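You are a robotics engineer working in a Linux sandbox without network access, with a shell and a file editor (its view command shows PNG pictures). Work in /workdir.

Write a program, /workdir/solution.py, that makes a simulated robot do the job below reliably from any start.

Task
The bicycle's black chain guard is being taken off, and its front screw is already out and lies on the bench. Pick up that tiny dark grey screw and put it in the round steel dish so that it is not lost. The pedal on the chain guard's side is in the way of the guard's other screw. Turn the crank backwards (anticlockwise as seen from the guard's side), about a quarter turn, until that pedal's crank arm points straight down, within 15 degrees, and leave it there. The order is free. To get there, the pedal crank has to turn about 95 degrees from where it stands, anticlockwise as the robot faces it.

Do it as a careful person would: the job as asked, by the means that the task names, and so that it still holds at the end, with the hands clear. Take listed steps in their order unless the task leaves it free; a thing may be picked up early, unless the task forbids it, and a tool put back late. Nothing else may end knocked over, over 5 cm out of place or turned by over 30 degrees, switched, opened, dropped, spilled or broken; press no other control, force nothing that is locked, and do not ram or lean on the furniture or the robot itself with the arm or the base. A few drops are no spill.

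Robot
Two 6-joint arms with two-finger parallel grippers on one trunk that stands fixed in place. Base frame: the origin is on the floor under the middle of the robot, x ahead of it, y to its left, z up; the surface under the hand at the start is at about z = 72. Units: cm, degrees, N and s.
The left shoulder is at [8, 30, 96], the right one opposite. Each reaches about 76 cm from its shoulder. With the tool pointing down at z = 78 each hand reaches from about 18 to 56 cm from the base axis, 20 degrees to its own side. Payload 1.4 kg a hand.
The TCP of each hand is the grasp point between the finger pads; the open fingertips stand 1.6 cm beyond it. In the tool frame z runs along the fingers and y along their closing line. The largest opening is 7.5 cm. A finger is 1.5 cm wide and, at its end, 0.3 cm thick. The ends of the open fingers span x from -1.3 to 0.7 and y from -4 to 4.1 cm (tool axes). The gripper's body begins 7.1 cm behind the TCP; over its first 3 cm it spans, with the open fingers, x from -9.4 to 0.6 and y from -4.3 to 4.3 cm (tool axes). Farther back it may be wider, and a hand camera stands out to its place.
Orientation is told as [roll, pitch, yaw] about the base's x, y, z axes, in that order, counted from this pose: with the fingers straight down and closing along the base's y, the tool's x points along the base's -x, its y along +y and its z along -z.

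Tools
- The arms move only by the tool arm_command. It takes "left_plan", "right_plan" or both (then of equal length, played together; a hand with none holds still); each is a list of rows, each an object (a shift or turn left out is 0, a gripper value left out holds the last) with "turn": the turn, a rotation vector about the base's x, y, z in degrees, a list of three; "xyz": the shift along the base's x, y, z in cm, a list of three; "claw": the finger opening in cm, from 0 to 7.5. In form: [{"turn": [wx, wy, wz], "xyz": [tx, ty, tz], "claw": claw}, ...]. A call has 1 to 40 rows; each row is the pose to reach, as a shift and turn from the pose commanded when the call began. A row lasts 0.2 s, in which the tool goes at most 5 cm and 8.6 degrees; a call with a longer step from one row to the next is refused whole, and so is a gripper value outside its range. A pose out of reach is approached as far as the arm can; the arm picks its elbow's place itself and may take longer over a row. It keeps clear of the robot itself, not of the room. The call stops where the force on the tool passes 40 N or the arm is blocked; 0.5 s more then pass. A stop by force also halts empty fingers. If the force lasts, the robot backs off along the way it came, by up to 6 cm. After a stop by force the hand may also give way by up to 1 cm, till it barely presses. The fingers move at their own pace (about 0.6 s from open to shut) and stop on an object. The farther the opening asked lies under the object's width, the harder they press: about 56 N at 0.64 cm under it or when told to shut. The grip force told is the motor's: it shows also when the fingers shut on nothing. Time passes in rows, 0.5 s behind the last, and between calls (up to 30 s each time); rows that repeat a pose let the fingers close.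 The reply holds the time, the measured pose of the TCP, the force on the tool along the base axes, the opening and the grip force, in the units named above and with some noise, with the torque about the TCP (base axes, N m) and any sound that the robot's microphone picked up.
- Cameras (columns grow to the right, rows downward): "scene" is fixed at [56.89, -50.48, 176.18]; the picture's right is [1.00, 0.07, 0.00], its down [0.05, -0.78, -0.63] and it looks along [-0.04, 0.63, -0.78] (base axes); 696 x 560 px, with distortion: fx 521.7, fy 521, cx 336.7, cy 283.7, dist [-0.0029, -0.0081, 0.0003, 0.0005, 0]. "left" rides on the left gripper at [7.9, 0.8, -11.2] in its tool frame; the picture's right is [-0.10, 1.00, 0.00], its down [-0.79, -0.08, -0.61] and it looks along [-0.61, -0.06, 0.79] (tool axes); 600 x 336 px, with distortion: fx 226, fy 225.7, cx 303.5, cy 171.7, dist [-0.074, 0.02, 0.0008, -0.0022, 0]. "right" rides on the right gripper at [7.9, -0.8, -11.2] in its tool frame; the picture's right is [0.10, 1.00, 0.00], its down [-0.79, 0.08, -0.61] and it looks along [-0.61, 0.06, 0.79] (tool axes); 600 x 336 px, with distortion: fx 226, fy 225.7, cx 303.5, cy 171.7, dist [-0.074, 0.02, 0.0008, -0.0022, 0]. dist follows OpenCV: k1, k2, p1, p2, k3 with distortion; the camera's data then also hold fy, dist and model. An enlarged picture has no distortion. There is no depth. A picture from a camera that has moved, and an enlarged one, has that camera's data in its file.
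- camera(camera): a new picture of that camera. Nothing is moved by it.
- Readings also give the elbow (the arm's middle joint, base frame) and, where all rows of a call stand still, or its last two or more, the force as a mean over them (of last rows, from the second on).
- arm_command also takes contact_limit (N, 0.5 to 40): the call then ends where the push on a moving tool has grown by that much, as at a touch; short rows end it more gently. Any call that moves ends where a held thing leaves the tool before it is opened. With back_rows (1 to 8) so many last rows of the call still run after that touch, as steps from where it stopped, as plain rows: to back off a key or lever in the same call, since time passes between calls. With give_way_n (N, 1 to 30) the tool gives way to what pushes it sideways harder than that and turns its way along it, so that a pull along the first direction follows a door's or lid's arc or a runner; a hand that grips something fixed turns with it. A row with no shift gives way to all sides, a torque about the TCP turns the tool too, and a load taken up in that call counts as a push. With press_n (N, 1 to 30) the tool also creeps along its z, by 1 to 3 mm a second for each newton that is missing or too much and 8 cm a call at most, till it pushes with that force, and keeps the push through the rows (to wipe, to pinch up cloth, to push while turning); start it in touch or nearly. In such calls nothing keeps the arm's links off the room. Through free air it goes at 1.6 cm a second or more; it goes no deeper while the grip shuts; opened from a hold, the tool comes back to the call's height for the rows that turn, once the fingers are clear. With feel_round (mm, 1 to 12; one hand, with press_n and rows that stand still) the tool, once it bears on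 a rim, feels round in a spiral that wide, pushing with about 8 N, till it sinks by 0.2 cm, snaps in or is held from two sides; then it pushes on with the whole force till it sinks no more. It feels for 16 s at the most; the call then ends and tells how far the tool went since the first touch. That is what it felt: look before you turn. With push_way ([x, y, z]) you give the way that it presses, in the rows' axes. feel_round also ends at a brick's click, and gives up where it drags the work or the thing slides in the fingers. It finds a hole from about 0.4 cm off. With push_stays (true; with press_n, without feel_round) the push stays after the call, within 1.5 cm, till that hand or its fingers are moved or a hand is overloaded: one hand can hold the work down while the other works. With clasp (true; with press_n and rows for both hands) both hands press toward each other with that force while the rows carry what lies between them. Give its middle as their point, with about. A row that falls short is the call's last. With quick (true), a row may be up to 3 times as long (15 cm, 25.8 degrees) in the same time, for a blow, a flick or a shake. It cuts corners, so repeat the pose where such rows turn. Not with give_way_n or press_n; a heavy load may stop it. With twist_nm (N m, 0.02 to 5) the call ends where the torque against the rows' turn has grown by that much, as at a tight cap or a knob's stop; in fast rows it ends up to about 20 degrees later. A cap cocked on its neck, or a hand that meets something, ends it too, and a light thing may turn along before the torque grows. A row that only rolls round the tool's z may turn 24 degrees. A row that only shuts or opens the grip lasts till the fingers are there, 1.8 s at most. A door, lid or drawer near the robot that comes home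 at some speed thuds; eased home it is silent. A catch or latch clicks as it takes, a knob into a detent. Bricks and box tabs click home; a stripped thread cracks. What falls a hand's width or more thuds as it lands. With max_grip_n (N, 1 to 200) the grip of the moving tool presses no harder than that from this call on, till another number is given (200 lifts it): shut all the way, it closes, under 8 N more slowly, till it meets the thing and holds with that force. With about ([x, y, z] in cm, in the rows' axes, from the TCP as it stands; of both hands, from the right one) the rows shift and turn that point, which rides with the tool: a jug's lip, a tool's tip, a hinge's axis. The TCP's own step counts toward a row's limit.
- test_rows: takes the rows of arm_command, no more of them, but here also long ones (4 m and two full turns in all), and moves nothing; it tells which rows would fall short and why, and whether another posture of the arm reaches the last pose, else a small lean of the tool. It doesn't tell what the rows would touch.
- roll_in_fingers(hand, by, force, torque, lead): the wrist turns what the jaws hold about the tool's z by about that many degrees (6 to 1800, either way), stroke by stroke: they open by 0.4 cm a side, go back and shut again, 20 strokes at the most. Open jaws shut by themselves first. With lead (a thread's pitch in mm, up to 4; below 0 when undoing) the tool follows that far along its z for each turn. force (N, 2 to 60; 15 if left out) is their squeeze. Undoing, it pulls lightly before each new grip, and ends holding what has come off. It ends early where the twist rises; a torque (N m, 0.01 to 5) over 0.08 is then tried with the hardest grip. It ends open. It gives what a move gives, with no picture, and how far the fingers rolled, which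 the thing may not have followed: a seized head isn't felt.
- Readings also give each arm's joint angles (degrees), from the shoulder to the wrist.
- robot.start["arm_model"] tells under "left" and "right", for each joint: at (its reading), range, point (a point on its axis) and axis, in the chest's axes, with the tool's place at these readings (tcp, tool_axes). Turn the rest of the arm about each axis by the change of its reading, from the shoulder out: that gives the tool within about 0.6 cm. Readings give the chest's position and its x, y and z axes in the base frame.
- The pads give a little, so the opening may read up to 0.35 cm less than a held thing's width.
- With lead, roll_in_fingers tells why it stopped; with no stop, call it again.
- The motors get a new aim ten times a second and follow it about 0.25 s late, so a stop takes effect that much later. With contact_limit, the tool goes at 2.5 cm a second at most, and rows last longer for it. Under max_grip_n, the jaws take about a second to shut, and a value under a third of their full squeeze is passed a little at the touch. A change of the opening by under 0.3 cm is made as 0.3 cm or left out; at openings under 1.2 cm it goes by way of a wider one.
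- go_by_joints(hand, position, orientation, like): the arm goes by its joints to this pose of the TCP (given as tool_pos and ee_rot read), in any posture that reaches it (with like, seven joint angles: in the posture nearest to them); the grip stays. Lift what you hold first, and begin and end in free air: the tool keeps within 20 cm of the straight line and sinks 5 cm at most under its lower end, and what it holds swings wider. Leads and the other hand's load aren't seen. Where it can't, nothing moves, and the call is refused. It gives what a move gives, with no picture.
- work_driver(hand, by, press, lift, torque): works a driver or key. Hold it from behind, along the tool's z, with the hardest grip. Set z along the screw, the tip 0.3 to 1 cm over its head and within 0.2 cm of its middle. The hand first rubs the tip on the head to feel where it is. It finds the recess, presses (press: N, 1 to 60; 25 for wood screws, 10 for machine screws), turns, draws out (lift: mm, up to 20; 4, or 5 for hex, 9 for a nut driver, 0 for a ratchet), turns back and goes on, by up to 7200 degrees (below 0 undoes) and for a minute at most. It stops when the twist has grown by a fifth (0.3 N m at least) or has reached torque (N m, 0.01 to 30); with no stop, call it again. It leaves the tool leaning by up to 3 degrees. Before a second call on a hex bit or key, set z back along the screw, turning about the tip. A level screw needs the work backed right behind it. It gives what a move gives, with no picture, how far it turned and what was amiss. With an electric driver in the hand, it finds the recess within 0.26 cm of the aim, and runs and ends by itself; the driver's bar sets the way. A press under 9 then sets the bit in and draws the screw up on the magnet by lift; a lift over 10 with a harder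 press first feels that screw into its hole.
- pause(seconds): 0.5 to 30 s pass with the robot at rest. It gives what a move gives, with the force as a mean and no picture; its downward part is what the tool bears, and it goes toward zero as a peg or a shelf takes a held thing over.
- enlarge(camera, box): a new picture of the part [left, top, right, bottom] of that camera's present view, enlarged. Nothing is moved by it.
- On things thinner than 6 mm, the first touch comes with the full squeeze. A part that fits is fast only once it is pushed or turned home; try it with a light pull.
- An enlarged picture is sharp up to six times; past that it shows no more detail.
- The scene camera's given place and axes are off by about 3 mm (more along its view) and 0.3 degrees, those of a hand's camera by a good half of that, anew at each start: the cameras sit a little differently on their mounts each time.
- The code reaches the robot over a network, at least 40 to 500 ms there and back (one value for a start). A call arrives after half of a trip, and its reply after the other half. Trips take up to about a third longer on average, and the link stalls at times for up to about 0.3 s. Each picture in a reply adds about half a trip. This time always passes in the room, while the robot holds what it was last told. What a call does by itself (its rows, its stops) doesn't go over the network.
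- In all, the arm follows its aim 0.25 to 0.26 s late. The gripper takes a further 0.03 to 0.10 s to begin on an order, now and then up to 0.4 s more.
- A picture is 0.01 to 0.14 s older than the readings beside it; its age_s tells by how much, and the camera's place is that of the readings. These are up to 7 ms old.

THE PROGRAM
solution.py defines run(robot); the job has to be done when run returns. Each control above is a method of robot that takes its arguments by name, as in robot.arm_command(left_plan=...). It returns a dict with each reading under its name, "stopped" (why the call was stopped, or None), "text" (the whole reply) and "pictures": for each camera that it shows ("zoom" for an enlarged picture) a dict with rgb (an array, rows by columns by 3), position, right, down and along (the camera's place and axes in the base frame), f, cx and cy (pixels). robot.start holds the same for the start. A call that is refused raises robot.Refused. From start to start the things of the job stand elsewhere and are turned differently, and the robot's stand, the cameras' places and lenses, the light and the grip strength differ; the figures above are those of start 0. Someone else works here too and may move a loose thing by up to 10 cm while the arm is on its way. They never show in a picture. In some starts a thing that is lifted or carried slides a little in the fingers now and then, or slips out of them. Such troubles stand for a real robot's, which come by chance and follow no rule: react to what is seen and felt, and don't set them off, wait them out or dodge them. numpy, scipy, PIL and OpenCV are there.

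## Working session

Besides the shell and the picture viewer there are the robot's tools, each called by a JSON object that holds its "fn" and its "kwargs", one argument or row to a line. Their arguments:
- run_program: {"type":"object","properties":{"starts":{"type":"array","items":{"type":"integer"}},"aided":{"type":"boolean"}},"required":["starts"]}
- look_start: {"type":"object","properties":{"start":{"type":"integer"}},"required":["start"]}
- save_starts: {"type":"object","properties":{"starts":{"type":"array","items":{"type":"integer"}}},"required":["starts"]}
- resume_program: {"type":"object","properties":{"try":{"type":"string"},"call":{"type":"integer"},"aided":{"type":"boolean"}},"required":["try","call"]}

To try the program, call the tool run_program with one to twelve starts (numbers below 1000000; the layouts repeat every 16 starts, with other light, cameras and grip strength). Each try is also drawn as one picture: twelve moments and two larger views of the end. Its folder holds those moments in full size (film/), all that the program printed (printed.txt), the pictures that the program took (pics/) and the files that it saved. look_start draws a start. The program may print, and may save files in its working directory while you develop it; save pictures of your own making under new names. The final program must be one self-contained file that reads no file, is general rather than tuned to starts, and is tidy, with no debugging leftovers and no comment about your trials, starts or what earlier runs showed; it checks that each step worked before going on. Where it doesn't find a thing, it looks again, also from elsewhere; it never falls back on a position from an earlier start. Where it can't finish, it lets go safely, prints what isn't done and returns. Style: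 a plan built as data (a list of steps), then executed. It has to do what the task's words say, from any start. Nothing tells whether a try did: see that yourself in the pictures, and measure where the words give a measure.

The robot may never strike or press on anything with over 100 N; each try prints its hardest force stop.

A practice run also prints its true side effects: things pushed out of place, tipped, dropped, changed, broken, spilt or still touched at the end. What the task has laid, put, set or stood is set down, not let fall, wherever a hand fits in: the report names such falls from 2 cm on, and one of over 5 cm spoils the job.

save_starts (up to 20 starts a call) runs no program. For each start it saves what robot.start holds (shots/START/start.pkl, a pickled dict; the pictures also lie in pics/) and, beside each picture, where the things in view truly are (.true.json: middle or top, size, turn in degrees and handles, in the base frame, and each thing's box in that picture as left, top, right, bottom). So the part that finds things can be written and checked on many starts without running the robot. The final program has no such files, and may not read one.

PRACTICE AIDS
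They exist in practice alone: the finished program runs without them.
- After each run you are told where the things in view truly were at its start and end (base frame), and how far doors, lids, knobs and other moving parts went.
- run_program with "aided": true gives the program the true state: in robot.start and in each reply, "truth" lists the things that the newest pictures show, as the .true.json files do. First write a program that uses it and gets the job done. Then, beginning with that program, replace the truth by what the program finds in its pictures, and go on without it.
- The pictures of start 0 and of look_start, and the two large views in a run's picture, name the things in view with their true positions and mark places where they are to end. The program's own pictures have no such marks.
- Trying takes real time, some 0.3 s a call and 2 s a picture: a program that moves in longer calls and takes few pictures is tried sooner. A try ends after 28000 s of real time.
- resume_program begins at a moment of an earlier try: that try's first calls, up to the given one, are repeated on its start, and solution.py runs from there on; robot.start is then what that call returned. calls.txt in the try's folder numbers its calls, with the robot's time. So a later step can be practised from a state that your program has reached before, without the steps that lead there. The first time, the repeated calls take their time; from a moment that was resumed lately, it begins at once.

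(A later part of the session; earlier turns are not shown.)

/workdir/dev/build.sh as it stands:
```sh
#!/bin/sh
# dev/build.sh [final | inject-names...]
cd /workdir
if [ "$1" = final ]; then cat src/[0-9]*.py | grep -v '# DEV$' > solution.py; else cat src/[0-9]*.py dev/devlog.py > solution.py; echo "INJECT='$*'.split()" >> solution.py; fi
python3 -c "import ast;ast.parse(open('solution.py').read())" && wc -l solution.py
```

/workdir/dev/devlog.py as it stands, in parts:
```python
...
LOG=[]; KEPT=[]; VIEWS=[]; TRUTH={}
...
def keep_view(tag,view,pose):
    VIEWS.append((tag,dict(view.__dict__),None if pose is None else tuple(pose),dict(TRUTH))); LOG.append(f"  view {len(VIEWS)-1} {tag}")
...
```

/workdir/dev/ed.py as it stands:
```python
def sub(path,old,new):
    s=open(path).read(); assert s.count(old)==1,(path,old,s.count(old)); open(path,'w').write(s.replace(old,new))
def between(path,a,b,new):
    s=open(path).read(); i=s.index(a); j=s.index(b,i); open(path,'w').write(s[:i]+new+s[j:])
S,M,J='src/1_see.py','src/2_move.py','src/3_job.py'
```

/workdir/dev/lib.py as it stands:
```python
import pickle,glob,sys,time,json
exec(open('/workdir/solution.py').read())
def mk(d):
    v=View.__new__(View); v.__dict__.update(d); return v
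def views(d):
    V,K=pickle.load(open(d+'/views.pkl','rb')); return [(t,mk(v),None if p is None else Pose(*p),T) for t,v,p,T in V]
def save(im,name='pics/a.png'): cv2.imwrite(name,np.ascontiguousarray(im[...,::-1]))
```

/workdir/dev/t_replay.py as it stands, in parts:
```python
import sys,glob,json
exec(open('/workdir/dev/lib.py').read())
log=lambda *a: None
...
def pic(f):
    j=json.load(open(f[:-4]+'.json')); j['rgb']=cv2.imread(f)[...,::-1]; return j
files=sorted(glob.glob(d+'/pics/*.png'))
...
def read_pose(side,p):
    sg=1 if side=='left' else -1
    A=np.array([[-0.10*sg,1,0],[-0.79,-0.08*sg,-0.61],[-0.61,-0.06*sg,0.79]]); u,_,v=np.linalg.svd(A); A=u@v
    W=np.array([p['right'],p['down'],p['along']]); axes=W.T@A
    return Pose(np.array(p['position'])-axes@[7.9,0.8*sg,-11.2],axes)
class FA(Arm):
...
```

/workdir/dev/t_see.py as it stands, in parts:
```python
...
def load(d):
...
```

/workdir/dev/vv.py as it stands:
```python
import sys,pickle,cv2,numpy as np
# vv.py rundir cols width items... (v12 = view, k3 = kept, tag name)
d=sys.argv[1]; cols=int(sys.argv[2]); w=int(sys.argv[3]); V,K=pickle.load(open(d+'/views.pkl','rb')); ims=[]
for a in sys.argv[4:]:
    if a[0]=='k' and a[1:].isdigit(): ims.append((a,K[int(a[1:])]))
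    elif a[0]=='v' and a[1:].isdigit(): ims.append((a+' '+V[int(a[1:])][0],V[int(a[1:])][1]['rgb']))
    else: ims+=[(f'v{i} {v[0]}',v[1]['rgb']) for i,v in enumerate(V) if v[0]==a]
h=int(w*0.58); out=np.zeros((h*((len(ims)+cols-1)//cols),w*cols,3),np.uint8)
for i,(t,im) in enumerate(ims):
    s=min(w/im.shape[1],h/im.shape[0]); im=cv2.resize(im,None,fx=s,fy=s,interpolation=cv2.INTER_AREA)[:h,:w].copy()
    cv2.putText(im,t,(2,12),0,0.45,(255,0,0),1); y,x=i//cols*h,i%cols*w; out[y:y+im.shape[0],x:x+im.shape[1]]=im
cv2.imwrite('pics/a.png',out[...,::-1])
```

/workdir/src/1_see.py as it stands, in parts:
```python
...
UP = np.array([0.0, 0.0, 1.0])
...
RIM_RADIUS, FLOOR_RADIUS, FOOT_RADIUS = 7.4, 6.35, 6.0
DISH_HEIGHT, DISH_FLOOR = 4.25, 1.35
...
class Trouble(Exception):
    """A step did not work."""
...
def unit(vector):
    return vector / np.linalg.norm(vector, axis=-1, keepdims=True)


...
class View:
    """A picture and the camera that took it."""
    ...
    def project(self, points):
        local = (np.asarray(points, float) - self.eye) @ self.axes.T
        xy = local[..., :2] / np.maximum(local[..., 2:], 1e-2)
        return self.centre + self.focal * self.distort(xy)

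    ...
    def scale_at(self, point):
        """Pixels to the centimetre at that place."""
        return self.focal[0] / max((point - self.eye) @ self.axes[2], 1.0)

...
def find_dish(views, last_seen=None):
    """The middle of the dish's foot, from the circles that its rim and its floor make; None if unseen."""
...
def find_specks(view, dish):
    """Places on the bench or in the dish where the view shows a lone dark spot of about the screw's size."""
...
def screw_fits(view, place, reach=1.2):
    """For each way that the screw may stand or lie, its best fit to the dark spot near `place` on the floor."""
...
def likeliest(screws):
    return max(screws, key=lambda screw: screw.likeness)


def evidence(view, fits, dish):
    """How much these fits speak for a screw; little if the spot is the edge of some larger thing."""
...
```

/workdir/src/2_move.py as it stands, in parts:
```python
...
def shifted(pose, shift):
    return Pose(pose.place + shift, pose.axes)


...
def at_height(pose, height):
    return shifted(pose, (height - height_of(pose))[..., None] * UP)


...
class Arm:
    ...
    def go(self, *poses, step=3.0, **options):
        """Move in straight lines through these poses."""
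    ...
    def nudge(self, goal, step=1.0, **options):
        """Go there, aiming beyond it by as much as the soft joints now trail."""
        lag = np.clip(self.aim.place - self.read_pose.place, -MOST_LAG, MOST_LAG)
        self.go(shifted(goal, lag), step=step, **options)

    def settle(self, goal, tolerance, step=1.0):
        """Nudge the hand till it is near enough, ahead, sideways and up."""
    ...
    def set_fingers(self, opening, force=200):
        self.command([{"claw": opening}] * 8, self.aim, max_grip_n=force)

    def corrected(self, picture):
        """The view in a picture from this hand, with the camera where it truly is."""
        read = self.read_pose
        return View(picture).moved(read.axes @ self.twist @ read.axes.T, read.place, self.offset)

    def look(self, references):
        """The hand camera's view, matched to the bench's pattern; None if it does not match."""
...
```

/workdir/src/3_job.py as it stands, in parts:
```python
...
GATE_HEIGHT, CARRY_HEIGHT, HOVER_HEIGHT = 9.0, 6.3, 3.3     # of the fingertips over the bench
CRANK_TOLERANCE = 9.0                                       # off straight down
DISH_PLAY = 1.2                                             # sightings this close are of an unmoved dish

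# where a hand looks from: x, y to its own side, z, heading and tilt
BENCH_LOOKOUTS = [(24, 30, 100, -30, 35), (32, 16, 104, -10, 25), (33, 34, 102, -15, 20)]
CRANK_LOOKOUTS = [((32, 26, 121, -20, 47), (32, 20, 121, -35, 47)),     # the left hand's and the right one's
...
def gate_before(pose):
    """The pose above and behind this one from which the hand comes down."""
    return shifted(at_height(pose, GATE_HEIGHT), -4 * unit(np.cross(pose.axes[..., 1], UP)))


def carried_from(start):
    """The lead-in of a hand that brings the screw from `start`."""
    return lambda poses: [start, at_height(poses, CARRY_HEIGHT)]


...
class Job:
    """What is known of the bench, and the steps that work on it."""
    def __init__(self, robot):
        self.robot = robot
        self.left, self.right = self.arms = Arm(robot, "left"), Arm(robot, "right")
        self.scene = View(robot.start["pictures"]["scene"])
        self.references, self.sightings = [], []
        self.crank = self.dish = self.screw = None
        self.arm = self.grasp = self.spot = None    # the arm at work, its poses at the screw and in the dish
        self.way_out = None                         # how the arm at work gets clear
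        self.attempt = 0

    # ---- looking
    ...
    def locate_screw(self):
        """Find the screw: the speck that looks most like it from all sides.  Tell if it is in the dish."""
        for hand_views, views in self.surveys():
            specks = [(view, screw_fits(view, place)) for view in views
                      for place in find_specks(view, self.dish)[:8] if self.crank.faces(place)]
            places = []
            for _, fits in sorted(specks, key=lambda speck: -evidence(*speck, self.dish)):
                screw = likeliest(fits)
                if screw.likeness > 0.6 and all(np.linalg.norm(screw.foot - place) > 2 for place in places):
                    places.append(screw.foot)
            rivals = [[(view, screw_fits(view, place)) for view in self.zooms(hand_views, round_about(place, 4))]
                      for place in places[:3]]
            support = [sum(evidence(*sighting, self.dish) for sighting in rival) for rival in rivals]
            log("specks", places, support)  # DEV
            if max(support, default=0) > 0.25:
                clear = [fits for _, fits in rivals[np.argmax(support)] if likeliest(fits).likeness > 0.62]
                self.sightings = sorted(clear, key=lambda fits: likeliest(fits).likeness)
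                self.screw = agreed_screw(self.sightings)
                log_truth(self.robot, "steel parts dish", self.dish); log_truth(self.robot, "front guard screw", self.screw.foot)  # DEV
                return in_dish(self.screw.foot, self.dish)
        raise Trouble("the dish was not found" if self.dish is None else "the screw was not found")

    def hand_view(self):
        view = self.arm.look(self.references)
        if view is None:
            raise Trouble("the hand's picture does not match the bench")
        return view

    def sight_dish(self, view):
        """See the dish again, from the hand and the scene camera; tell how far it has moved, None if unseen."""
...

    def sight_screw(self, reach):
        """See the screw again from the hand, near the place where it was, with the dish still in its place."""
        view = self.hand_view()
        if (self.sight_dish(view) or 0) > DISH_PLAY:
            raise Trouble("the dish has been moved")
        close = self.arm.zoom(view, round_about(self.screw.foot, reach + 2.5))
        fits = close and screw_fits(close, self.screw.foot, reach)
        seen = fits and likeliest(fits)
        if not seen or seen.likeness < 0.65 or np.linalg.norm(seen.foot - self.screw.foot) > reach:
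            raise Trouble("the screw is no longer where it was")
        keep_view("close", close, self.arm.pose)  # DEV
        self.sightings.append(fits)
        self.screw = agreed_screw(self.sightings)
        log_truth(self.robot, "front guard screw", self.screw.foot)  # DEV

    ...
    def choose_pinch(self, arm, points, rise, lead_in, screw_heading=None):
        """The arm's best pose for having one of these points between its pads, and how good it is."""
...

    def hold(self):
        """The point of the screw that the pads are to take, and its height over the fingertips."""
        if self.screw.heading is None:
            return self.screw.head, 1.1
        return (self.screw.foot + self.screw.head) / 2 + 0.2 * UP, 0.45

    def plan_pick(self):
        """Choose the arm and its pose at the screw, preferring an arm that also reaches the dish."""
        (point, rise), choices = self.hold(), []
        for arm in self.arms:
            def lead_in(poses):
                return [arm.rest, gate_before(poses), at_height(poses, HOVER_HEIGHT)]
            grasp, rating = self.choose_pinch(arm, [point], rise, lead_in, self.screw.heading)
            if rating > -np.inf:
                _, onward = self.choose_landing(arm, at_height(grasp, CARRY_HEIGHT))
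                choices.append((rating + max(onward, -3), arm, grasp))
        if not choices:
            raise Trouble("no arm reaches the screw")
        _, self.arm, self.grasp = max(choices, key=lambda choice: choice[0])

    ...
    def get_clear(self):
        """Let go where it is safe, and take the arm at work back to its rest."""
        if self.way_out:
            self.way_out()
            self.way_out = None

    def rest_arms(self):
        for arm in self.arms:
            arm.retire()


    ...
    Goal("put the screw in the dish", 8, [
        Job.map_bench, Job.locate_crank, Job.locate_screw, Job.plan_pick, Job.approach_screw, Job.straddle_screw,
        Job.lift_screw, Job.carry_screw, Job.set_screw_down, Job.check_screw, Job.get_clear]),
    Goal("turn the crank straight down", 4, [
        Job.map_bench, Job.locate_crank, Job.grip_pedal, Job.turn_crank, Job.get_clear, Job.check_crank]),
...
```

```bash
cd /workdir; cat > dev/t_replay2.py <<'EOF'
# replays a final-build run's pictures and stores corrected views as {name: view}
import sys,glob,json
exec(open('/workdir/dev/t_replay.py').read().split("arms={s")[0])
arms={s:FA(s) for s in start}
refs=[]; pend=[]; state=0; out={}
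for f in files[3:]:
    n=f.split('/')[-1][:-4]; k=n[4:]
    if int(n[:3])>int(sys.argv[2]): break
    if k=='scene': refs=[View(pic(f))]; state=1; pend=[]
    elif k=='zoom':
        p=pic(f); v=View(p)
        if state==1 and len(refs)<3: refs.append(v)
        for s,a in arms.items():
            if hasattr(a,'p') and np.linalg.norm(v.eye-a.p['position'])<0.5: v=a.corrected(p); n+='_'+s
        out[n]=v.__dict__
    else:
        a=arms[k]; a.p=pic(f); a.rp=read_pose(k,a.p)
        v=a.look(refs)
        if v: out[n]=v.__dict__
        if state==1:
            if v: pend.append(v)
            if k=='right': refs=pend+refs; state=0
pickle.dump(out,open(d+'/named.pkl','wb')); print(list(out))
EOF
python3 dev/t_replay2.py runs/016_start90052 190
cat > /tmp/t.py <<'EOF'
exec(open('/workdir/dev/lib.py').read())
V={k:mk(v) for k,v in pickle.load(open('runs/016_start90052/named.pkl','rb')).items()}
dish=find_dish([V['083_zoom'],V['084_zoom_left'],V['085_zoom_right']]); print(dish)
S=np.array([53.0,3.3,72.]); ims=[]
for n,v in V.items():
    if int(n[:3])<80 or 'zoom' not in n or v.scale_at(S)>25: continue
    px=v.project(S+0.7*UP)
    if not (np.all(px>30) and np.all(px<v.size-30)): continue
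    sp=[p for p in find_specks(v,dish)]
    fits=screw_fits(v,S); b=likeliest(fits)
    print(n,'scale %.1f'%v.scale_at(S),'speck rank',[i for i,p in enumerate(sp) if np.linalg.norm(p-S)<1.5],len(sp),'fit',b.foot,b.heading,'%.2f'%b.likeness,'ev %.2f'%evidence(v,fits,dish), LOG[-1][-30:])
    k=KEPT[-1].copy(); cv2.putText(k,n,(2,10),0,0.35,(255,0,0),1); ims.append(cv2.resize(k,None,fx=2,fy=2))
while len(ims)%4: ims.append(0*ims[0])
save(np.vstack([np.hstack(ims[i:i+4]) for i in range(0,len(ims),4)]))
EOF
python3 /tmp/t.py
```

```text
['005_zoom', '006_zoom', '009_left', '010_right', '015_left', '016_right', '017_zoom', '018_zoom_left', '019_zoom_right', '023_left', '024_right', '026_zoom', '027_zoom', '028_zoom_left', '029_zoom_right', '030_zoom', '032_zoom_left', '033_zoom_right', '034_zoom', '035_zoom_left', '036_zoom_right', '037_zoom', '038_zoom_left', '039_zoom_right', '046_right', '047_zoom', '048_zoom_right', '051_right', '052_zoom', '060_zoom', '061_zoom', '065_left', '066_right', '070_left', '071_right', '072_zoom', '074_zoom_left', '075_zoom_right', '079_left', '080_right', '081_zoom', '083_zoom', '084_zoom_left', '085_zoom_right', '086_zoom_left', '087_zoom_right', '088_zoom', '089_zoom_left', '090_zoom_right', '094_left', '095_right', '096_zoom', '098_zoom', '099_zoom_left', '100_zoom_right', '101_zoom', '102_zoom_left', '103_zoom_right', '107_left', '108_right', '109_zoom', '110_zoom', '111_zoom_left', '112_zoom_right', '113_zoom', '115_zoom_left', '116_zoom_right', '117_zoom', '118_zoom_left', '119_zoom_right', '120_zoom', '121_zoom_left', '122_zoom_right', '126_zoom', '127_zoom', '130_left', '131_right', '135_left', '136_right', '137_zoom', '138_zoom_left', '139_zoom_right', '143_left', '144_right', '145_zoom', '146_zoom', '147_zoom_left', '148_zoom_right',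 '149_zoom', '151_zoom_left', '152_zoom_right', '155_left', '156_right', '157_zoom', '158_zoom', '160_zoom_left', '161_zoom_right', '162_zoom', '163_zoom_left', '164_zoom_right', '165_zoom', '166_zoom_left', '167_zoom_right', '168_zoom_left', '169_zoom_right', '173_left', '174_right', '175_zoom', '176_zoom', '177_zoom_left', '178_zoom_right', '179_zoom_left', '180_zoom_right', '181_zoom', '182_zoom_left', '183_zoom_right', '188_zoom', '189_zoom']
[57.2 -3.8 72. ]
081_zoom scale 7.0 speck rank [] 8 fit [54.74  2.44 72.  ] None 0.00 ev 0.00 tanding 0.31 contrast 0.26 #k0
083_zoom scale 10.5 speck rank [] 2 fit [51.32  3.32 72.  ] None 0.00 ev 0.00 tanding 0.25 contrast 0.32 #k1
084_zoom_left scale 9.1 speck rank [] 3 fit [53.58  1.46 72.  ] 195 0.65 ev 0.01 tanding 0.39 contrast 0.54 #k2
085_zoom_right scale 8.3 speck rank [1] 4 fit [52.38  3.55 72.  ] 270 0.51 ev 0.00 tanding 0.46 contrast 0.74 #k3
096_zoom scale 7.0 speck rank [] 3 fit [54.28  2.2  72.  ] None 0.00 ev 0.00 tanding 0.28 contrast 0.25 #k4
098_zoom scale 10.5 speck rank [2] 3 fit [51.37  3.39 72.  ] None 0.00 ev 0.00 tanding 0.26 contrast 0.33 #k5
099_zoom_left scale 9.7 speck rank [] 2 fit [53.03  0.62 72.  ] 195 0.63 ev 0.01 tanding 0.37 contrast 0.62 #k6
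100_zoom_right scale 8.0 speck rank [0] 3 fit [53.89  2.69 72.  ] None 0.00 ev 0.00 tanding 0.56 contrast 0.40 #k7
109_zoom scale 7.0 speck rank [] 6 fit [54.79  2.44 72.  ] None 0.00 ev 0.00 tanding 0.28 contrast 0.25 #k8
110_zoom scale 10.5 speck rank [] 3 fit [51.37  3.39 72.  ] None 0.00 ev 0.00 tanding 0.26 contrast 0.33 #k9
111_zoom_left scale 10.8 speck rank [] 1 fit [55.17  1.67 72.  ] 75 0.66 ev 0.04 anding 0.37 contrast 0.66 #k10
112_zoom_right scale 7.4 speck rank [0] 5 fit [52.35  2.83 72.  ] None 0.84 ev 0.09 anding 0.84 contrast 0.65 #k11
126_zoom scale 7.0 speck rank [] 7 fit [54.79  2.44 72.  ] None 0.00 ev 0.00 anding 0.27 contrast 0.24 #k12
127_zoom scale 10.5 speck rank [] 3 fit [51.32  3.32 72.  ] None 0.00 ev 0.00 anding 0.27 contrast 0.34 #k13
137_zoom scale 9.8 speck rank [] 4 fit [54.79  2.31 72.  ] None 0.00 ev 0.00 anding 0.24 contrast 0.25 #k14
145_zoom scale 7.0 speck rank [] 4 fit [54.79  2.44 72.  ] None 0.00 ev 0.00 anding 0.27 contrast 0.25 #k15
146_zoom scale 10.5 speck rank [] 2 fit [51.32  3.32 72.  ] None 0.00 ev 0.00 anding 0.25 contrast 0.33 #k16
147_zoom_left scale 9.6 speck rank [] 1 fit [53.33  0.98 72.  ] 180 0.64 ev 0.02 anding 0.41 contrast 0.61 #k17
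148_zoom_right scale 7.8 speck rank [0] 2 fit [53.74  2.62 72.  ] None 0.00 ev 0.00 anding 0.65 contrast 0.37 #k18
157_zoom scale 7.0 speck rank [] 7 fit [54.79  2.44 72.  ] None 0.00 ev 0.00 anding 0.27 contrast 0.24 #k19
158_zoom scale 10.5 speck rank [] 3 fit [51.32  3.32 72.  ] None 0.00 ev 0.00 anding 0.26 contrast 0.33 #k20
160_zoom_left scale 10.9 speck rank [] 1 fit [55.1   1.71 72.  ] 75 0.64 ev 0.02 anding 0.37 contrast 0.66 #k21
161_zoom_right scale 7.4 speck rank [0] 2 fit [52.3   2.86 72.  ] None 0.81 ev 0.08 anding 0.81 contrast 0.66 #k22
175_zoom scale 7.0 speck rank [] 7 fit [54.74  2.44 72.  ] None 0.00 ev 0.00 anding 0.30 contrast 0.25 #k23
176_zoom scale 10.5 speck rank [] 3 fit [51.32  3.32 72.  ] None 0.00 ev 0.00 anding 0.25 contrast 0.31 #k24
177_zoom_left scale 9.1 speck rank [] 3 fit [53.64  1.44 72.  ] 195 0.65 ev 0.03 anding 0.35 contrast 0.54 #k25
178_zoom_right scale 8.1 speck rank [] 2 fit [52.2   3.45 72.  ] 285 0.53 ev 0.00 anding 0.50 contrast 0.73 #k26
188_zoom scale 7.0 speck rank [] 8 fit [54.74  2.38 72.  ] None 0.00 ev 0.00 anding 0.30 contrast 0.26 #k27
189_zoom scale 10.5 speck rank [] 3 fit [51.37  3.32 72.  ] None 0.00 ev 0.00 anding 0.26 contrast 0.33 #k28
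```

View /workdir/pics/a.png

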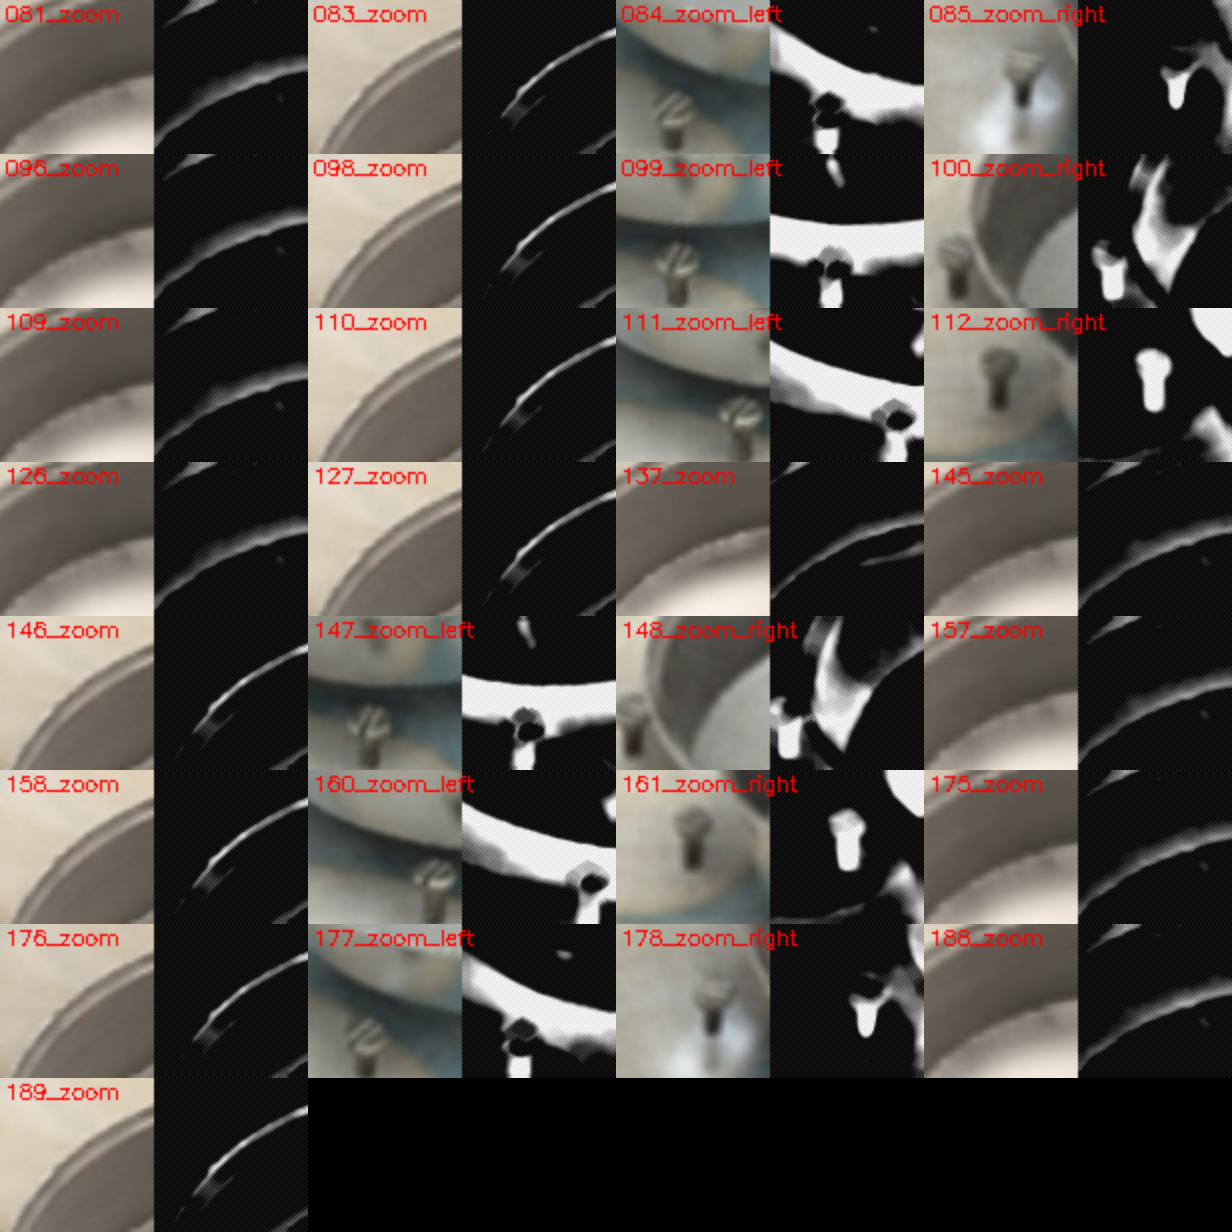

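```bash
cd /workdir; cp -r src dev/src_v4; python3 - <<'EOF'
exec(open('dev/ed.py').read())
sub(J,"""DISH_PLAY = 1.2                                             # sightings this close are of an unmoved dish
""","""DISH_PLAY = 1.2                                             # sightings this close are of an unmoved dish
WORKING_ROOM = 10.8                                         # wanted from the dish's middle to the screw
DISH_SLIDE = 3.5                                            # how far the dish may be slid to make that room
""")
sub(J,'''def carried_from(start):
''','''def brought_down(arm):
    """The lead-in of an empty hand that comes from its rest."""
    return lambda poses: [arm.rest, gate_before(poses), at_height(poses, HOVER_HEIGHT)]


def carried_from(start):
''')
sub(J,"""            def lead_in(poses):
                return [arm.rest, gate_before(poses), at_height(poses, HOVER_HEIGHT)]
            grasp, rating = self.choose_pinch(arm, [point], rise, lead_in, self.screw.heading)
""","""            grasp, rating = self.choose_pinch(arm, [point], rise, brought_down(arm), self.screw.heading)
""")
sub(J,"""        self.attempt = 0
""","""        self.screw_missed = self.dish_slid = False
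        self.attempt = 0
""")
sub(J,"""        raise Trouble("the dish was not found" if self.dish is None else "the screw was not found")
""","""        self.screw_missed = self.dish is not None
        raise Trouble("the screw was not found" if self.screw_missed else "the dish was not found")
""")
sub(J,'''    def hold(self):
''','''    def needs_room(self):
        """Whether the dish, not yet slid aside, may hide the screw or stands hard by it."""
        crowded = self.screw and FLOOR_RADIUS < np.linalg.norm(self.screw.foot - self.dish) < WORKING_ROOM
        return (crowded or self.screw_missed) and not self.dish_slid

    def make_room(self):
        """If need be, draw the dish away from the screw with the shut fingers inside its wall."""
        if not self.needs_room():
            return
        away = unit((self.dish - (self.screw.foot if self.screw else self.crank.hub)) * [1, 1, 0])
        inside, stroke = self.dish + 2 * away + (DISH_FLOOR + 2.2) * UP, (FOOT_RADIUS - 2 + DISH_SLIDE) * away
        self.arm = min(self.arms, key=lambda arm: np.linalg.norm(inside + stroke - arm.base))
        start, rating = self.choose_pinch(self.arm, [inside], 1.0, brought_down(self.arm))
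        if rating == -np.inf:
            self.dish_slid = True
            raise Trouble("no arm can slide the dish aside")
        self.rest_arms()
        self.arm.set_fingers(0, force=7)
        self.way_out = self.withdraw
        self.arm.go(gate_before(start), at_height(start, CARRY_HEIGHT), step=2.0)
        self.check_dish_stays(self.hand_view())
        self.arm.settle(start, [0.6, 0.6, 0.4])
        self.dish_slid = True
        self.arm.nudge(shifted(start, stroke), step=0.5, contact_limit=20)
        keep_view("slid", self.hand_view(), self.arm.pose)  # DEV
        self.arm.go(shifted(start, stroke - 2 * away), at_height(shifted(start, stroke - 2 * away), CARRY_HEIGHT), step=1.5)
        if (self.sight_dish(self.hand_view()) or 0) < DISH_PLAY:
            raise Trouble("the dish was not seen to slide aside")
        self.get_clear()

    def hold(self):
''')
sub(J,'''    def sight_screw(self, reach):
''','''    def check_dish_stays(self, view):
        if (self.sight_dish(view) or 0) > DISH_PLAY:
            raise Trouble("the dish has been moved")

    def sight_screw(self, reach):
''')
sub(J,'''        view = self.hand_view()
        if (self.sight_dish(view) or 0) > DISH_PLAY:
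            raise Trouble("the dish has been moved")
        close =''','''        view = self.hand_view()
        self.check_dish_stays(view)
        close =''')
sub(J,'''        (point, rise), choices = self.hold(), []
''','''        if self.needs_room():
            raise Trouble("the dish stands too near the screw")
        (point, rise), choices = self.hold(), []
''')
sub(J,"""        Job.map_bench, Job.locate_crank, Job.locate_screw, Job.plan_pick, Job.approach_screw, Job.straddle_screw,
        Job.lift_screw, Job.carry_screw, Job.set_screw_down, Job.check_screw, Job.get_clear]),
""","""        Job.map_bench, Job.locate_crank, Job.make_room, Job.locate_screw, Job.plan_pick, Job.approach_screw,
        Job.straddle_screw, Job.lift_screw, Job.carry_screw, Job.set_screw_down, Job.check_screw, Job.get_clear]),
""")
EOF
dev/build.sh; cat dev/sum.py dev/lg.sh
```

```text
1177 solution.py
import sys,re
for d in sys.argv[1:]:
    L=[' '.join(l.split()) for l in open(d+'/log.txt')]; step=''; out=[]; nm=0; lastmiss=''
    for i,l in enumerate(L):
        nxt=L[i+1] if i+1<len(L) else ''
        if l.startswith('STEP'):
            if step=='straddle_screw': out.append(f'n{nm} '+lastmiss+' toe '+lastmove.split('toe ')[1][:5])
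            if step=='lift_screw': out.append('w '+lastmove.split(' w ')[1][:4])
            if step=='set_screw_down': out.append(f'down n{nm} toe {low}')
            step=l[5:]; nm=0; low=99
        elif l[:2] in('l ','r '): nm+=1; lastmove=l; low=min(low,float(l.split('toe ')[1].split()[0]))
        elif l.startswith('miss'): lastmiss=l
        elif l.startswith('look') and 'None' in l: out.append(f'!{step}:{l}')
        elif l.startswith(('TROUBLE','SHORT','Traceback')): out.append('!!'+l[:110]+'\n    ')
        elif l.startswith('specks'): out.append('sure '+l[l.rindex('['):])
        elif l.startswith('agreed') and step=='straddle_screw': out.append(re.sub(r' spread.*','',l))
        elif l.startswith('crank '): v=re.findall(r'-?[\d.]+',l); out.append('crank '+','.join(f'{float(x):.0f}' for x in v[4:]))
        elif l.startswith('pinch') and step=='carry_screw': out.append(re.sub(r'\[.*\] ','',l)[6:])
        elif l.startswith('fit') and step=='check_screw': out.append('chk '+l.split('] ')[-1].split()[0])
        elif l.startswith('dish') and step in('carry_screw','approach_screw'): out.append('D'+l[l.index('['):].replace('0.','.'))
    print(d[5:],' | '.join(out))
#!/bin/sh
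# lg.sh rundir from-step to-step : compact log
awk -v a="STEP $2" -v b="STEP $3" '$0==a{p=1} $0==b{p=0} p||/TROUBLE/' $1/log.txt | grep -v "^  view \|^dish\|TRUTH steel" | tr -s ' ' | cut -c1-150
```

{"fn": "run_program", "kwargs": {
  "starts": [90052],
  "aided": true
}}

```text
start 90052: the program ran to its end; ended at 176 s after 104 calls; force stops 0; side effects: none; picture: runs/017_start90052/film.png
truly, at the start (base frame, cm): front guard screw middle [53.1, 3.1, 72.7], turned 112.0 degrees; steel parts dish middle [53.3, -9.2, 74.1], turned 174.0 degrees; pedal crank middle [68.4, 0.1, 105.8], turned to 44.0 degrees (shut 0.0, open 360.0); flat screwdriver middle [43.4, -27.4, 73.1], turned -60.0 degrees; right pedal middle [54.8, 18.0, 107.1], turned to -0.0 degrees (shut 0.0, open 360.0); brown rag middle [67.2, 36.2, 73.5], its own corners [[72.3, 38.5, 72.1], [69.8, 46.2, 72.0], [65.0, 37.9, 72.1], [73.1, 31.1, 72.1]], 25% lying open; bicycle stand middle [69.9, 48.4, 88.6], turned to -0.0 degrees (shut 0.0, open 72.0); rear brake stirrup middle [69.5, 14.6, 105.3], slid to -0.0 (shut 0.0, open 0.4); rear sprocket middle [65.2, 50.2, 111.2], turned to 105.5 degrees (shut 0.0, open 360.0); chain guard middle [64.5, 14.0, 111.3], turned -90.0 degrees; lower bell crank middle [67.2, -6.2, 110.0], turned to -0.0 degrees (shut -1.0, open 5.0); rear wheel middle [69.9, 50.1, 111.2], turned to 0.0 degrees (shut 0.0, open 360.0); pliers handle middle [78.7, 23.6, 72.9], turned to -0.0 degrees (shut -13.0, open 22.0); front wheel middle [65.3, -61.6, 106.2], turned to 0.9 degrees (shut 0.0, open 360.0)
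truly, at the end (base frame, cm): front guard screw middle [53.3, -9.2, 74.1], turned 124.0 degrees; steel parts dish middle [53.3, -9.2, 74.1], turned 174.0 degrees; pedal crank middle [68.4, 0.1, 105.8], turned to -49.6 degrees (shut 0.0, open 360.0); flat screwdriver middle [43.4, -27.4, 73.1], turned -60.0 degrees; rear guard bracket middle [63.6, 24.2, 111.0], turned to -0.0 degrees (shut 0.0, open 0.0); rear guard screw middle [63.3, 23.4, 112.7], turned -90.0 degrees; right pedal middle [54.7, 0.4, 88.0], turned to 95.6 degrees (shut 0.0, open 360.0)
truly, parts that move: pedal crank turns from 0 (shut) to 360 (open) degrees: 44 at the start, -49.6 to 44 on the way, -49.6 at the end; right pedal turns from 0 (shut) to 360 (open) degrees: -0 at the start, -0 to 95.7 on the way, 95.6 at the end; bicycle stand turns from 0 (shut) to 72 (open) degrees: -0 at the start, -0 to -0 on the way, -0 at the end; rear brake stirrup slides from 0 (shut) to 4 (open) mm: -0 at the start, -0 to -0 on the way, -0 at the end; rear sprocket turns from 0 (shut) to 360 (open) degrees: 105.5 at the start, -119.1 to 105.5 on the way, -119.1 at the end; lower bell crank turns from -1 (shut) to 5 (open) degrees: -0 at the start, -0 to -0 on the way, -0 at the end; rear wheel turns from 0 (shut) to 360 (open) degrees: 0 at the start, 0 to 0.1 on the way, 0.1 at the end; pliers handle turns from -13 (shut) to 22 (open) degrees: -0 at the start, -0 to -0 on the way, -0 at the end
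The screw is in the dish and the crank points down.
```

{"fn": "resume_program", "kwargs": {
  "try": "runs/016_start90052",
  "call": 48,
  "aided": true
}}

```text
start 90052: the program ran to its end; ended at 699 s after 417 calls; force stops 0; side effects: none; picture: runs/018_start90052/film.png
truly, at the start (base frame, cm): front guard screw middle [53.1, 3.1, 72.7], turned 112.0 degrees; steel parts dish middle [53.3, -9.2, 74.1], turned 174.0 degrees; pedal crank middle [68.4, 0.1, 105.8], turned to 44.0 degrees (shut 0.0, open 360.0); flat screwdriver middle [43.4, -27.4, 73.1], turned -60.0 degrees; right pedal middle [54.8, 18.0, 107.1], turned to -0.0 degrees (shut 0.0, open 360.0); brown rag middle [67.2, 36.2, 73.5], its own corners [[72.3, 38.5, 72.1], [69.8, 46.2, 72.0], [65.0, 37.9, 72.1], [73.1, 31.1, 72.1]], 25% lying open; bicycle stand middle [69.9, 48.4, 88.6], turned to -0.0 degrees (shut 0.0, open 72.0); rear brake stirrup middle [69.5, 14.6, 105.3], slid to -0.0 (shut 0.0, open 0.4); rear sprocket middle [65.2, 50.2, 111.2], turned to 105.5 degrees (shut 0.0, open 360.0); chain guard middle [64.5, 14.0, 111.3], turned -90.0 degrees; lower bell crank middle [67.2, -6.2, 110.0], turned to -0.0 degrees (shut -1.0, open 5.0); rear wheel middle [69.9, 50.1, 111.2], turned to 0.0 degrees (shut 0.0, open 360.0); pliers handle middle [78.7, 23.6, 72.9], turned to -0.0 degrees (shut -13.0, open 22.0); front wheel middle [65.3, -61.6, 106.2], turned to 0.9 degrees (shut 0.0, open 360.0)
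truly, at the end (base frame, cm): front guard screw middle [53.1, 3.1, 72.7], turned 112.0 degrees; steel parts dish middle [59.1, -4.7, 74.1], turned 174.0 degrees; pedal crank middle [68.4, 0.1, 105.8], turned to -48.2 degrees (shut 0.0, open 360.0); flat screwdriver middle [43.4, -27.4, 73.1], turned -60.0 degrees; rear guard bracket middle [63.6, 24.2, 111.0], turned to -0.0 degrees (shut 0.0, open 0.0); rear guard screw middle [63.3, 23.4, 112.7], turned -90.0 degrees; right pedal middle [54.7, 0.8, 88.0], turned to 96.0 degrees (shut 0.0, open 360.0); stand catch middle [61.8, 53.6, 109.2], turned to -0.0 degrees (shut 0.0, open 90.0); chain guard middle [64.5, 13.9, 111.3], turned -90.0 degrees
truly, parts that move: pedal crank turns from 0 (shut) to 360 (open) degrees: 44 at the start, -48.3 to 44 on the way, -48.2 at the end; right pedal turns from 0 (shut) to 360 (open) degrees: -0 at the start, -7.2 to 96.1 on the way, 96 at the end; bicycle stand turns from 0 (shut) to 72 (open) degrees: -0 at the start, -0 to -0 on the way, -0 at the end; rear brake stirrup slides from 0 (shut) to 4 (open) mm: -0 at the start, -0 to -0 on the way, -0 at the end; rear sprocket turns from 0 (shut) to 360 (open) degrees: 105.5 at the start, -115.8 to 105.5 on the way, -115.8 at the end; lower bell crank turns from -1 (shut) to 5 (open) degrees: -0 at the start, -0 to -0 on the way, -0 at the end; rear wheel turns from 0 (shut) to 360 (open) degrees: 0 at the start, 0 to 0.2 on the way, 0.2 at the end; pliers handle turns from -13 (shut) to 22 (open) degrees: -0 at the start, -0 to -0 on the way, -0 at the end
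Trying to put the screw in the dish: the screw was not found.
Trying to put the screw in the dish: the screw is no longer where it was.
Trying to put the screw in the dish: the left arm was stopped in row 14 (left hand): the arm was blocked; the commanded pose is now the measured one.
Trying to put the screw in the dish: the screw is no longer where it was.
Trying to put the screw in the dish: the screw is no longer where it was.
Trying to put the screw in the dish: the screw is no longer where it was.
Trying to put the screw in the dish: the screw is no longer where it was.
Trying to put the screw in the dish: the screw is no longer where it was.
Not done: put the screw in the dish.
```

```bash
cd /workdir; awk '/STEP make_room/{n++} n>=2&&n<=3' runs/018_start90052/log.txt | grep -v "^fit\|^cranks" | tr -s ' ' | cut -c1-170 | head -130
```

```text
STEP make_room
pinch right [58.42 -5.38 75.55] swing -8.00 tilt 32.50 rating 1.96 bend 47.63 room 2.61
 l 163 [ 24.05 30.12 100.11] toe 26.45 lag [-0.05 -0.12 -0.11] F [1 1 2] w 7.51 
 r 166 [ 24.03 -30.04 100.36] toe 26.71 lag [-0.03 0.04 -0.36] F [2 1 3] w 2.48 
 r 169 [ 24.01 -30.02 100.32] toe 26.67 lag [-0.01 0.02 -0.32] F [0 1 0] w 0.00 
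 r 175 [57.84 -5.43 80.91] toe 7.24 lag [ 0.02 -0.12 -0.94] F [-8 -3 1] w 0.00 
look right [[0.05 0.27 0.13] [ 0.25 -0.33 0. ]]
 view 64 right
 view 65 zoom
 view 66 dish
dish 57.00 -3.80 [0.71 0.53] [0.30 0.58]
TRUTH steel parts dish error [-0.9 -0.3 -2.1] true [57.90 -3.50 74.10] 0
 r 180 [58.18 -5.49 76.57] toe 2.91 lag [-0.29 -0.19 -1.29] F [1 0 2] w 0.00 
 r 184 [ 61.71 -10.25 76.08] toe 2.42 lag [ 0.45 -1.44 -1.15] F [-8 0 2] w 0.00 
look right [[-0.35 0.2 0.1 ] [-0.11 0.18 0.13]]
 view 67 right
 view 68 slid
 r 188 [ 60.74 -10.11 78.82] toe 5.14 lag [0.48 0.2 1.15] F [-1 -1 -3] w 0.00 
look right [[0.34 0.03 0.22] [ 0.16 -0.35 -0.17]]
 view 69 right
 view 70 zoom
 view 71 dish
dish 58.20 -5.00 [0.8 0.42] [0.32 0.47]
TRUTH steel parts dish error [-0.9 -0.3 -2.1] true [59.10 -4.70 74.10] 0
 r 197 [ 24.02 -30.05 100.03] toe 26.38 lag [-0.02 0.05 -0.03] F [ 1 2 -1] w 0.00 
STEP locate_screw
 l 199 [ 31.98 16.16 103.89] toe 30.18 lag [ 0.02 -0.16 0.11] F [-2 4 -3] w 7.51 
 r 201 [ 31.87 -16.11 104.3 ] toe 30.60 lag [ 0.13 0.11 -0.3 ] F [-3 -3 -3] w 0.00 
look left [[-1.31 1.03 0.88] [-0.17 0.36 0.37]]
 view 72 left
look right [[ 0.18 -0.6 -0.15] [0. 0.35 0.12]]
 view 73 right
 view 74 survey
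 view 75 survey
 view 76 survey
 view 77 survey
dish 58.20 -5.00 [0.82 0.76 0.79 0.86 0.78 0.88] [0.66 0.63 0.51 0.48 0.54 0.54]
 view 78 zoom
 view 79 zoom
 view 80 zoom
 view 81 zoom
 view 82 zoom
 view 83 zoom
 view 84 zoom
 view 85 zoom
specks [[ 47.41 -35.34 72. ] [52.34 2.87 72. ] [65.6 32. 72. ]] [0.21 0.47 0.19]
agreed 3 standing 2.44 lying 2.06 225 spread [0.28 0.22 0.08]
TRUTH steel parts dish error [-0.9 -0.3 -2.1] true [59.10 -4.70 74.10] 0
TRUTH front guard screw error [-0.75 -0.24 -0.7 ] true [53.10 3.10 72.70] 0
STEP plan_pick
pinch left [52.35 2.86 73.3 ] swing -16.00 tilt 40.00 rating 1.59 bend 78.10 room 1.21
pinch left [58.2 -5. 74.75] swing 0.00 tilt 42.50 rating 1.84 bend 44.74 room 3.43
pinch right [52.35 2.86 73.3 ] swing -56.00 tilt 45.00 rating 1.20 bend 44.20 room 0.81
pinch right [58.2 -5. 74.75] swing -8.00 tilt 37.50 rating 1.87 bend 58.77 room 3.80
STEP approach_screw
 l 216 [ 24.33 30.17 100.21] toe 26.56 lag [-0.33 -0.17 -0.21] F [2 0 2] w 7.51 
 r 219 [ 24.33 -30.18 100.55] toe 26.90 lag [-0.33 0.18 -0.55] F [2 2 1] w 0.00 
 l 222 [ 24.24 30.12 100.19] toe 26.54 lag [-0.24 -0.12 -0.19] F [0 1 2] w 3.06 
 l 225 [49.19 6.59 82.76] toe 9.15 lag [-0.01 -0.41 -0.15] F [-4 2 0] w 3.06 
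look left [[ 0.59 -0.05 -0.39] [ 0.19 0.23 -0.04]]
 view 86 left
 view 87 zoom
 view 88 dish
dish 58.20 -5.00 [0.6 0.77] [0.32 0.61]
TRUTH steel parts dish error [-0.9 -0.3 -2.1] true [59.10 -4.70 74.10] 0
 view 89 close
agreed 4 standing 2.94 lying 2.70 225 spread [0.03 0.49 0.33 0.8 ]
TRUTH front guard screw error [-1.41 0.69 -0.7 ] true [53.10 3.10 72.70] 0
STEP straddle_screw
 l 230 [51.39 4.34 77.49] toe 3.88 lag [-0.09 -0.13 -0.57] F [0 0 1] w 3.06 
look left [[0.08 0.02 0.04] [ 0.03 0.04 -0. ]]
 view 90 left
 view 91 zoom
 view 92 dish
dish 58.20 -5.00 [0.28 0.76] [0.27 0.57]
TRUTH steel parts dish error [-0.9 -0.3 -2.1] true [59.10 -4.70 74.10] 0
TROUBLE the screw is no longer where it was
STEP get_clear
 l 236 [51.41 4.38 77.45] toe 3.84 lag [-0.08 -0.13 -0.54] F [-2 1 2] w 2.48 
 l 242 [24.05 30.11 99.58] toe 25.93 lag [-0.05 -0.11 0.42] F [ 0 -3 -4] w 2.48 
STEP map_bench
 l 243 [24.05 30.11 99.59] toe 25.94 lag [-0.05 -0.11 0.41] F [ 0 -2 -2] w 2.48 
 r 244 [ 24.27 -30.17 100.46] toe 26.81 lag [-0.27 0.17 -0.46] F [1 0 0] w 0.00 
 l 248 [ 32.87 34.07 101.96] toe 28.26 lag [ 0.13 -0.07 0.04] F [-3 0 -3] w 2.48 
 r 249 [ 32.85 -33.96 102.36] toe 28.65 lag [ 0.15 -0.04 -0.36] F [-4 0 -3] w 0.00 
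look left [[ 0.55 -0.82 -0.23] [-0.1 -0.63 0.21]]
 view 93 left
look right [[-0.7 -0.31 0.5 ] [-0.14 0.13 0.17]]
 view 94 right
 view 95 reference
 view 96 reference
 view 97 reference
 view 98 reference
 view 99 reference
STEP locate_crank
 l 255 [ 32.11 18.07 119.97] toe 46.44 lag [-0.11 -0.07 0.03] F [ 0 2 -2] w 2.48 
 r 257 [ 33.12 -25.21 120.26] toe 46.74 lag [-0.12 0.21 -0.26] F [-2 -1 -5] w 0.00 
look left [[-0.98 0.8 0.96] [-0.2 0.37 -0.58]]
 view 100 left
look right [[ 0.44 0.18 -0.06] [-0.32 -0.18 -0.03]]
 view 101 right
 view 102 zoom
 view 103 zoom
 view 104 zoom
 view 105 crank
 view 106 crank
 view 107 crank
crank [ 54.26 18.04 106.84 -1.75 3.8 34.49] [18.21 16.15 18.67]
TRUTH right pedal error [-0.54 0.04 -0.26] true [54.80 18.00 107.10] 
STEP make_room
STEP locate_screw
 l 266 [ 33.04 34.08 102.12] toe 28.41 lag [-0.04 -0.08 -0.12] F [ 0 -1 1] w 2.48 
 r 268 [ 33.06 -33.83 102.78] toe 29.07 lag [-0.06 -0.17 -0.78] F [1 1 2] w 0.00 
look left [[ 0.96 -0.78 -0.74] [ 0.22 -0.53 0.55]]
 view 108 left
look right [[-0.56 -0.18 -0.26] [0.34 0.28 0. ]]
 view 109 right
 view 110 survey
 view 111 survey
 view 112 survey
 view 113 survey
dish 58.20 -5.00 [0.84 0.78 0.8 0.86 0.68 0.86] [0.66 0.63 0.41 0.57 0.48 0.59]
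 view 114 zoom
 view 115 zoom
 view 116 zoom
 view 117 zoom
 view 118 zoom
 view 119 zoom
specks [[52.3 2.85 72. ] [65.6 32. 72. ]] [0.49 0.07]
agreed 3 standing 2.47 lying 2.17 60 spread [0.16 0.17 0.03]
```

```bash
cd /workdir; grep -n -B12 "was blocked" runs/018_start90052/log.txt | grep -v "view \|^[0-9]*.dish\|TRUTH steel" | tr -s ' ' | cut -c1-170 | head -24; grep -n -A1 "^fit" runs/018_start90052/log.txt | grep -B1 "close\|TROUBLE" | tr -s ' ' | cut -c1-150
```

```text
354-agreed 3 standing 2.47 lying 2.17 60 spread [0.16 0.17 0.03]
356-TRUTH front guard screw error [-0.74 -0.19 -0.7 ] true [53.10 3.10 72.70] 0
357-STEP plan_pick
358-pinch left [52.36 2.91 73.3 ] swing -24.00 tilt 45.00 rating 1.63 bend 82.42 room 1.70
359-pinch left [58.2 -5. 74.75] swing 8.00 tilt 42.50 rating 1.82 bend 44.19 room 3.43
360-pinch right [52.36 2.91 73.3 ] swing -56.00 tilt 45.00 rating 1.18 bend 42.14 room 0.83
361-pinch right [58.2 -5. 74.75] swing -24.00 tilt 35.00 rating 1.87 bend 48.53 room 3.99
362-STEP approach_screw
363- l 281 [ 24.28 30.18 100.19] toe 26.54 lag [-0.28 -0.18 -0.19] F [3 0 3] w 2.48 
364- r 283 [ 24.3 -30.12 100.53] toe 26.88 lag [-0.3 0.12 -0.53] F [1 1 3] w 0.00 
365- l 286 [ 24.18 30.15 100.03] toe 26.38 lag [-0.18 -0.15 -0.03] F [ 2 -1 1] w 2.96 
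366: l 289 [46.39 9.62 84.53] toe 10.96 lag [0. 0. 0.] F [-2 2 1] w 2.96 stopped in row 14 (left hand): the arm was blocked; the commanded pose is now the measured one 
367:TROUBLE the left arm was stopped in row 14 (left hand): the arm was blocked; the commanded pose is now the measured one
266:fit [[52.44 3.37 72. ] 240] 0.68 standing 0.61 contrast 0.51 #k79
267- view 89 close
--
278:fit [[51.41 4.06 72. ] None] 0.51 standing 0.51 contrast 0.48 #k80
279-TROUBLE the screw is no longer where it was
--
471:fit [[52.43 3.35 72. ] 240] 0.67 standing 0.60 contrast 0.52 #k127
472- view 152 close
--
483:fit [[51.44 4.07 72. ] None] 0.50 standing 0.50 contrast 0.47 #k128
484-TROUBLE the screw is no longer where it was
--
587:fit [[52.42 3.4 72. ] 240] 0.68 standing 0.61 contrast 0.53 #k155
588- view 188 close
--
599:fit [[51.44 4.14 72. ] None] 0.51 standing 0.51 contrast 0.49 #k156
600-TROUBLE the screw is no longer where it was
--
705:fit [[52.38 3.43 72. ] 240] 0.67 standing 0.60 contrast 0.51 #k184
706- view 225 close
--
717:fit [[51.5 4.02 72. ] None] 0.52 standing 0.52 contrast 0.47 #k185
718-TROUBLE the screw is no longer where it was
--
825:fit [[52.41 3.39 72. ] 240] 0.68 standing 0.60 contrast 0.52 #k215
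826- view 262 close
--
837:fit [[51.47 4.05 72. ] None] 0.51 standing 0.51 contrast 0.48 #k216
838-TROUBLE the screw is no longer where it was
--
939:fit [[52.4 3.39 72. ] 240] 0.68 standing 0.60 contrast 0.54 #k241
940- view 298 close
--
951:fit [[51.53 3.97 72. ] None] 0.53 standing 0.53 contrast 0.47 #k242
952-TROUBLE the screw is no longer where it was
```

```bash
cd /workdir; python3 dev/vv.py runs/018_start90052 3 560 v67 v68 v69 v86 v89 k79 v90 k80 v152; python3 - <<'EOF'
import pickle,numpy as np
np.set_printoptions(precision=1,suppress=True,linewidth=200)
Mv,model=pickle.load(open('runs/018_start90052/moves.pkl','rb'))
for h,aim,rp,q,n in Mv:
    if 355<n<375 or 255<n<280: print(n,h,rp[0],np.array(q))
print([j['range'] for j in model['left']['joints']] if 'joints' in model['left'] else model['left'])
EOF
```

```text
256 right [ 25.1 -30.2 101. ] [-12.2 -37.    0.  125.9  62.9  67.2 -39.2]
257 left [ 25.2  30.  100.5] [-12.  -37.7   0.  127.5  60.8  67.5 -35.1]
258 left [50.2  6.5 83.1] [ 25.1  34.3   0.  102.    4.3  77.  -15.5]
270 left [52.2  4.  77.8] [ 26.9  45.9   0.   95.7  -1.6  78.3 -14.6]
362 left [ 25.1  30.6 100.4] [-12.5 -37.4   0.  127.4  61.4  68.8 -36.2]
363 right [ 25.2 -30.4 100.8] [-11.8 -36.9   0.  126.2  62.3  68.2 -38.8]
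364 left [ 25.   30.5 100.2] [-12.5 -37.4   0.  127.7  61.4  68.7 -36.2]
365 left [47.2 10.  84.7] [ 21.2  24.4   0.  114.6   0.9  71.5 -22.1]
368 left [47.2 10.1 84.7] [ 21.1  24.4   0.  114.6   0.9  71.4 -22.1]
369 left [ 25.   30.5 100. ] [-13.  -37.6   0.  128.3  61.1  68.1 -36.5]
371 left [ 25.   30.5 100. ] [-13.  -37.6   0.  128.2  61.1  68.1 -36.5]
372 right [ 25.2 -30.3 100.8] [-11.8 -37.1   0.  126.3  62.4  68.2 -38.9]
373 left [ 25.   30.5 100. ] [-13.  -37.6   0.  128.2  61.1  68.1 -36.5]
374 right [ 25.2 -30.3 100.8] [-11.8 -37.1   0.  126.3  62.4  68.2 -38.9]
{'at': [-0.39, 26.63, 0.0, 93.25, 59.82, 90.39, -0.32], 'range': [[-148.0, 173.0], [-88.0, 118.0], [0.0, 0.0], [2.0, 175.0], [-88.0, 88.0], [2.0, 178.0], [-118.0, 118.0]], 'point': [[6.0, 30.0, -4.09], [8.0, 30.01, 0.0], [8.0, 30.01, 0.0], [19.83, 30.09, 23.6], [44.07, 30.26, 16.6], [48.05, 30.28, 9.22], [44.12, 30.28, 5.67]], 'axis': [[0.0, 0.0, -1.0], [-0.0068, 1.0, 0.0], [0.0, 0.0, 0.0], [-0.0068, 1.0, 0.0], [-0.0068, 1.0, 0.0], [1.0, 0.0068, 0.0053], [-0.0052, -0.0069, 1.0]], 'slides': [False, False, False, False, False, False, False], 'tcp': [39.79, 30.37, -7.46], 'tool_axes': [[-1.0, -0.0011, -0.0052], [-0.0012, 1.0, 0.0068], [0.0052, 0.0069, -1.0]]}
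```

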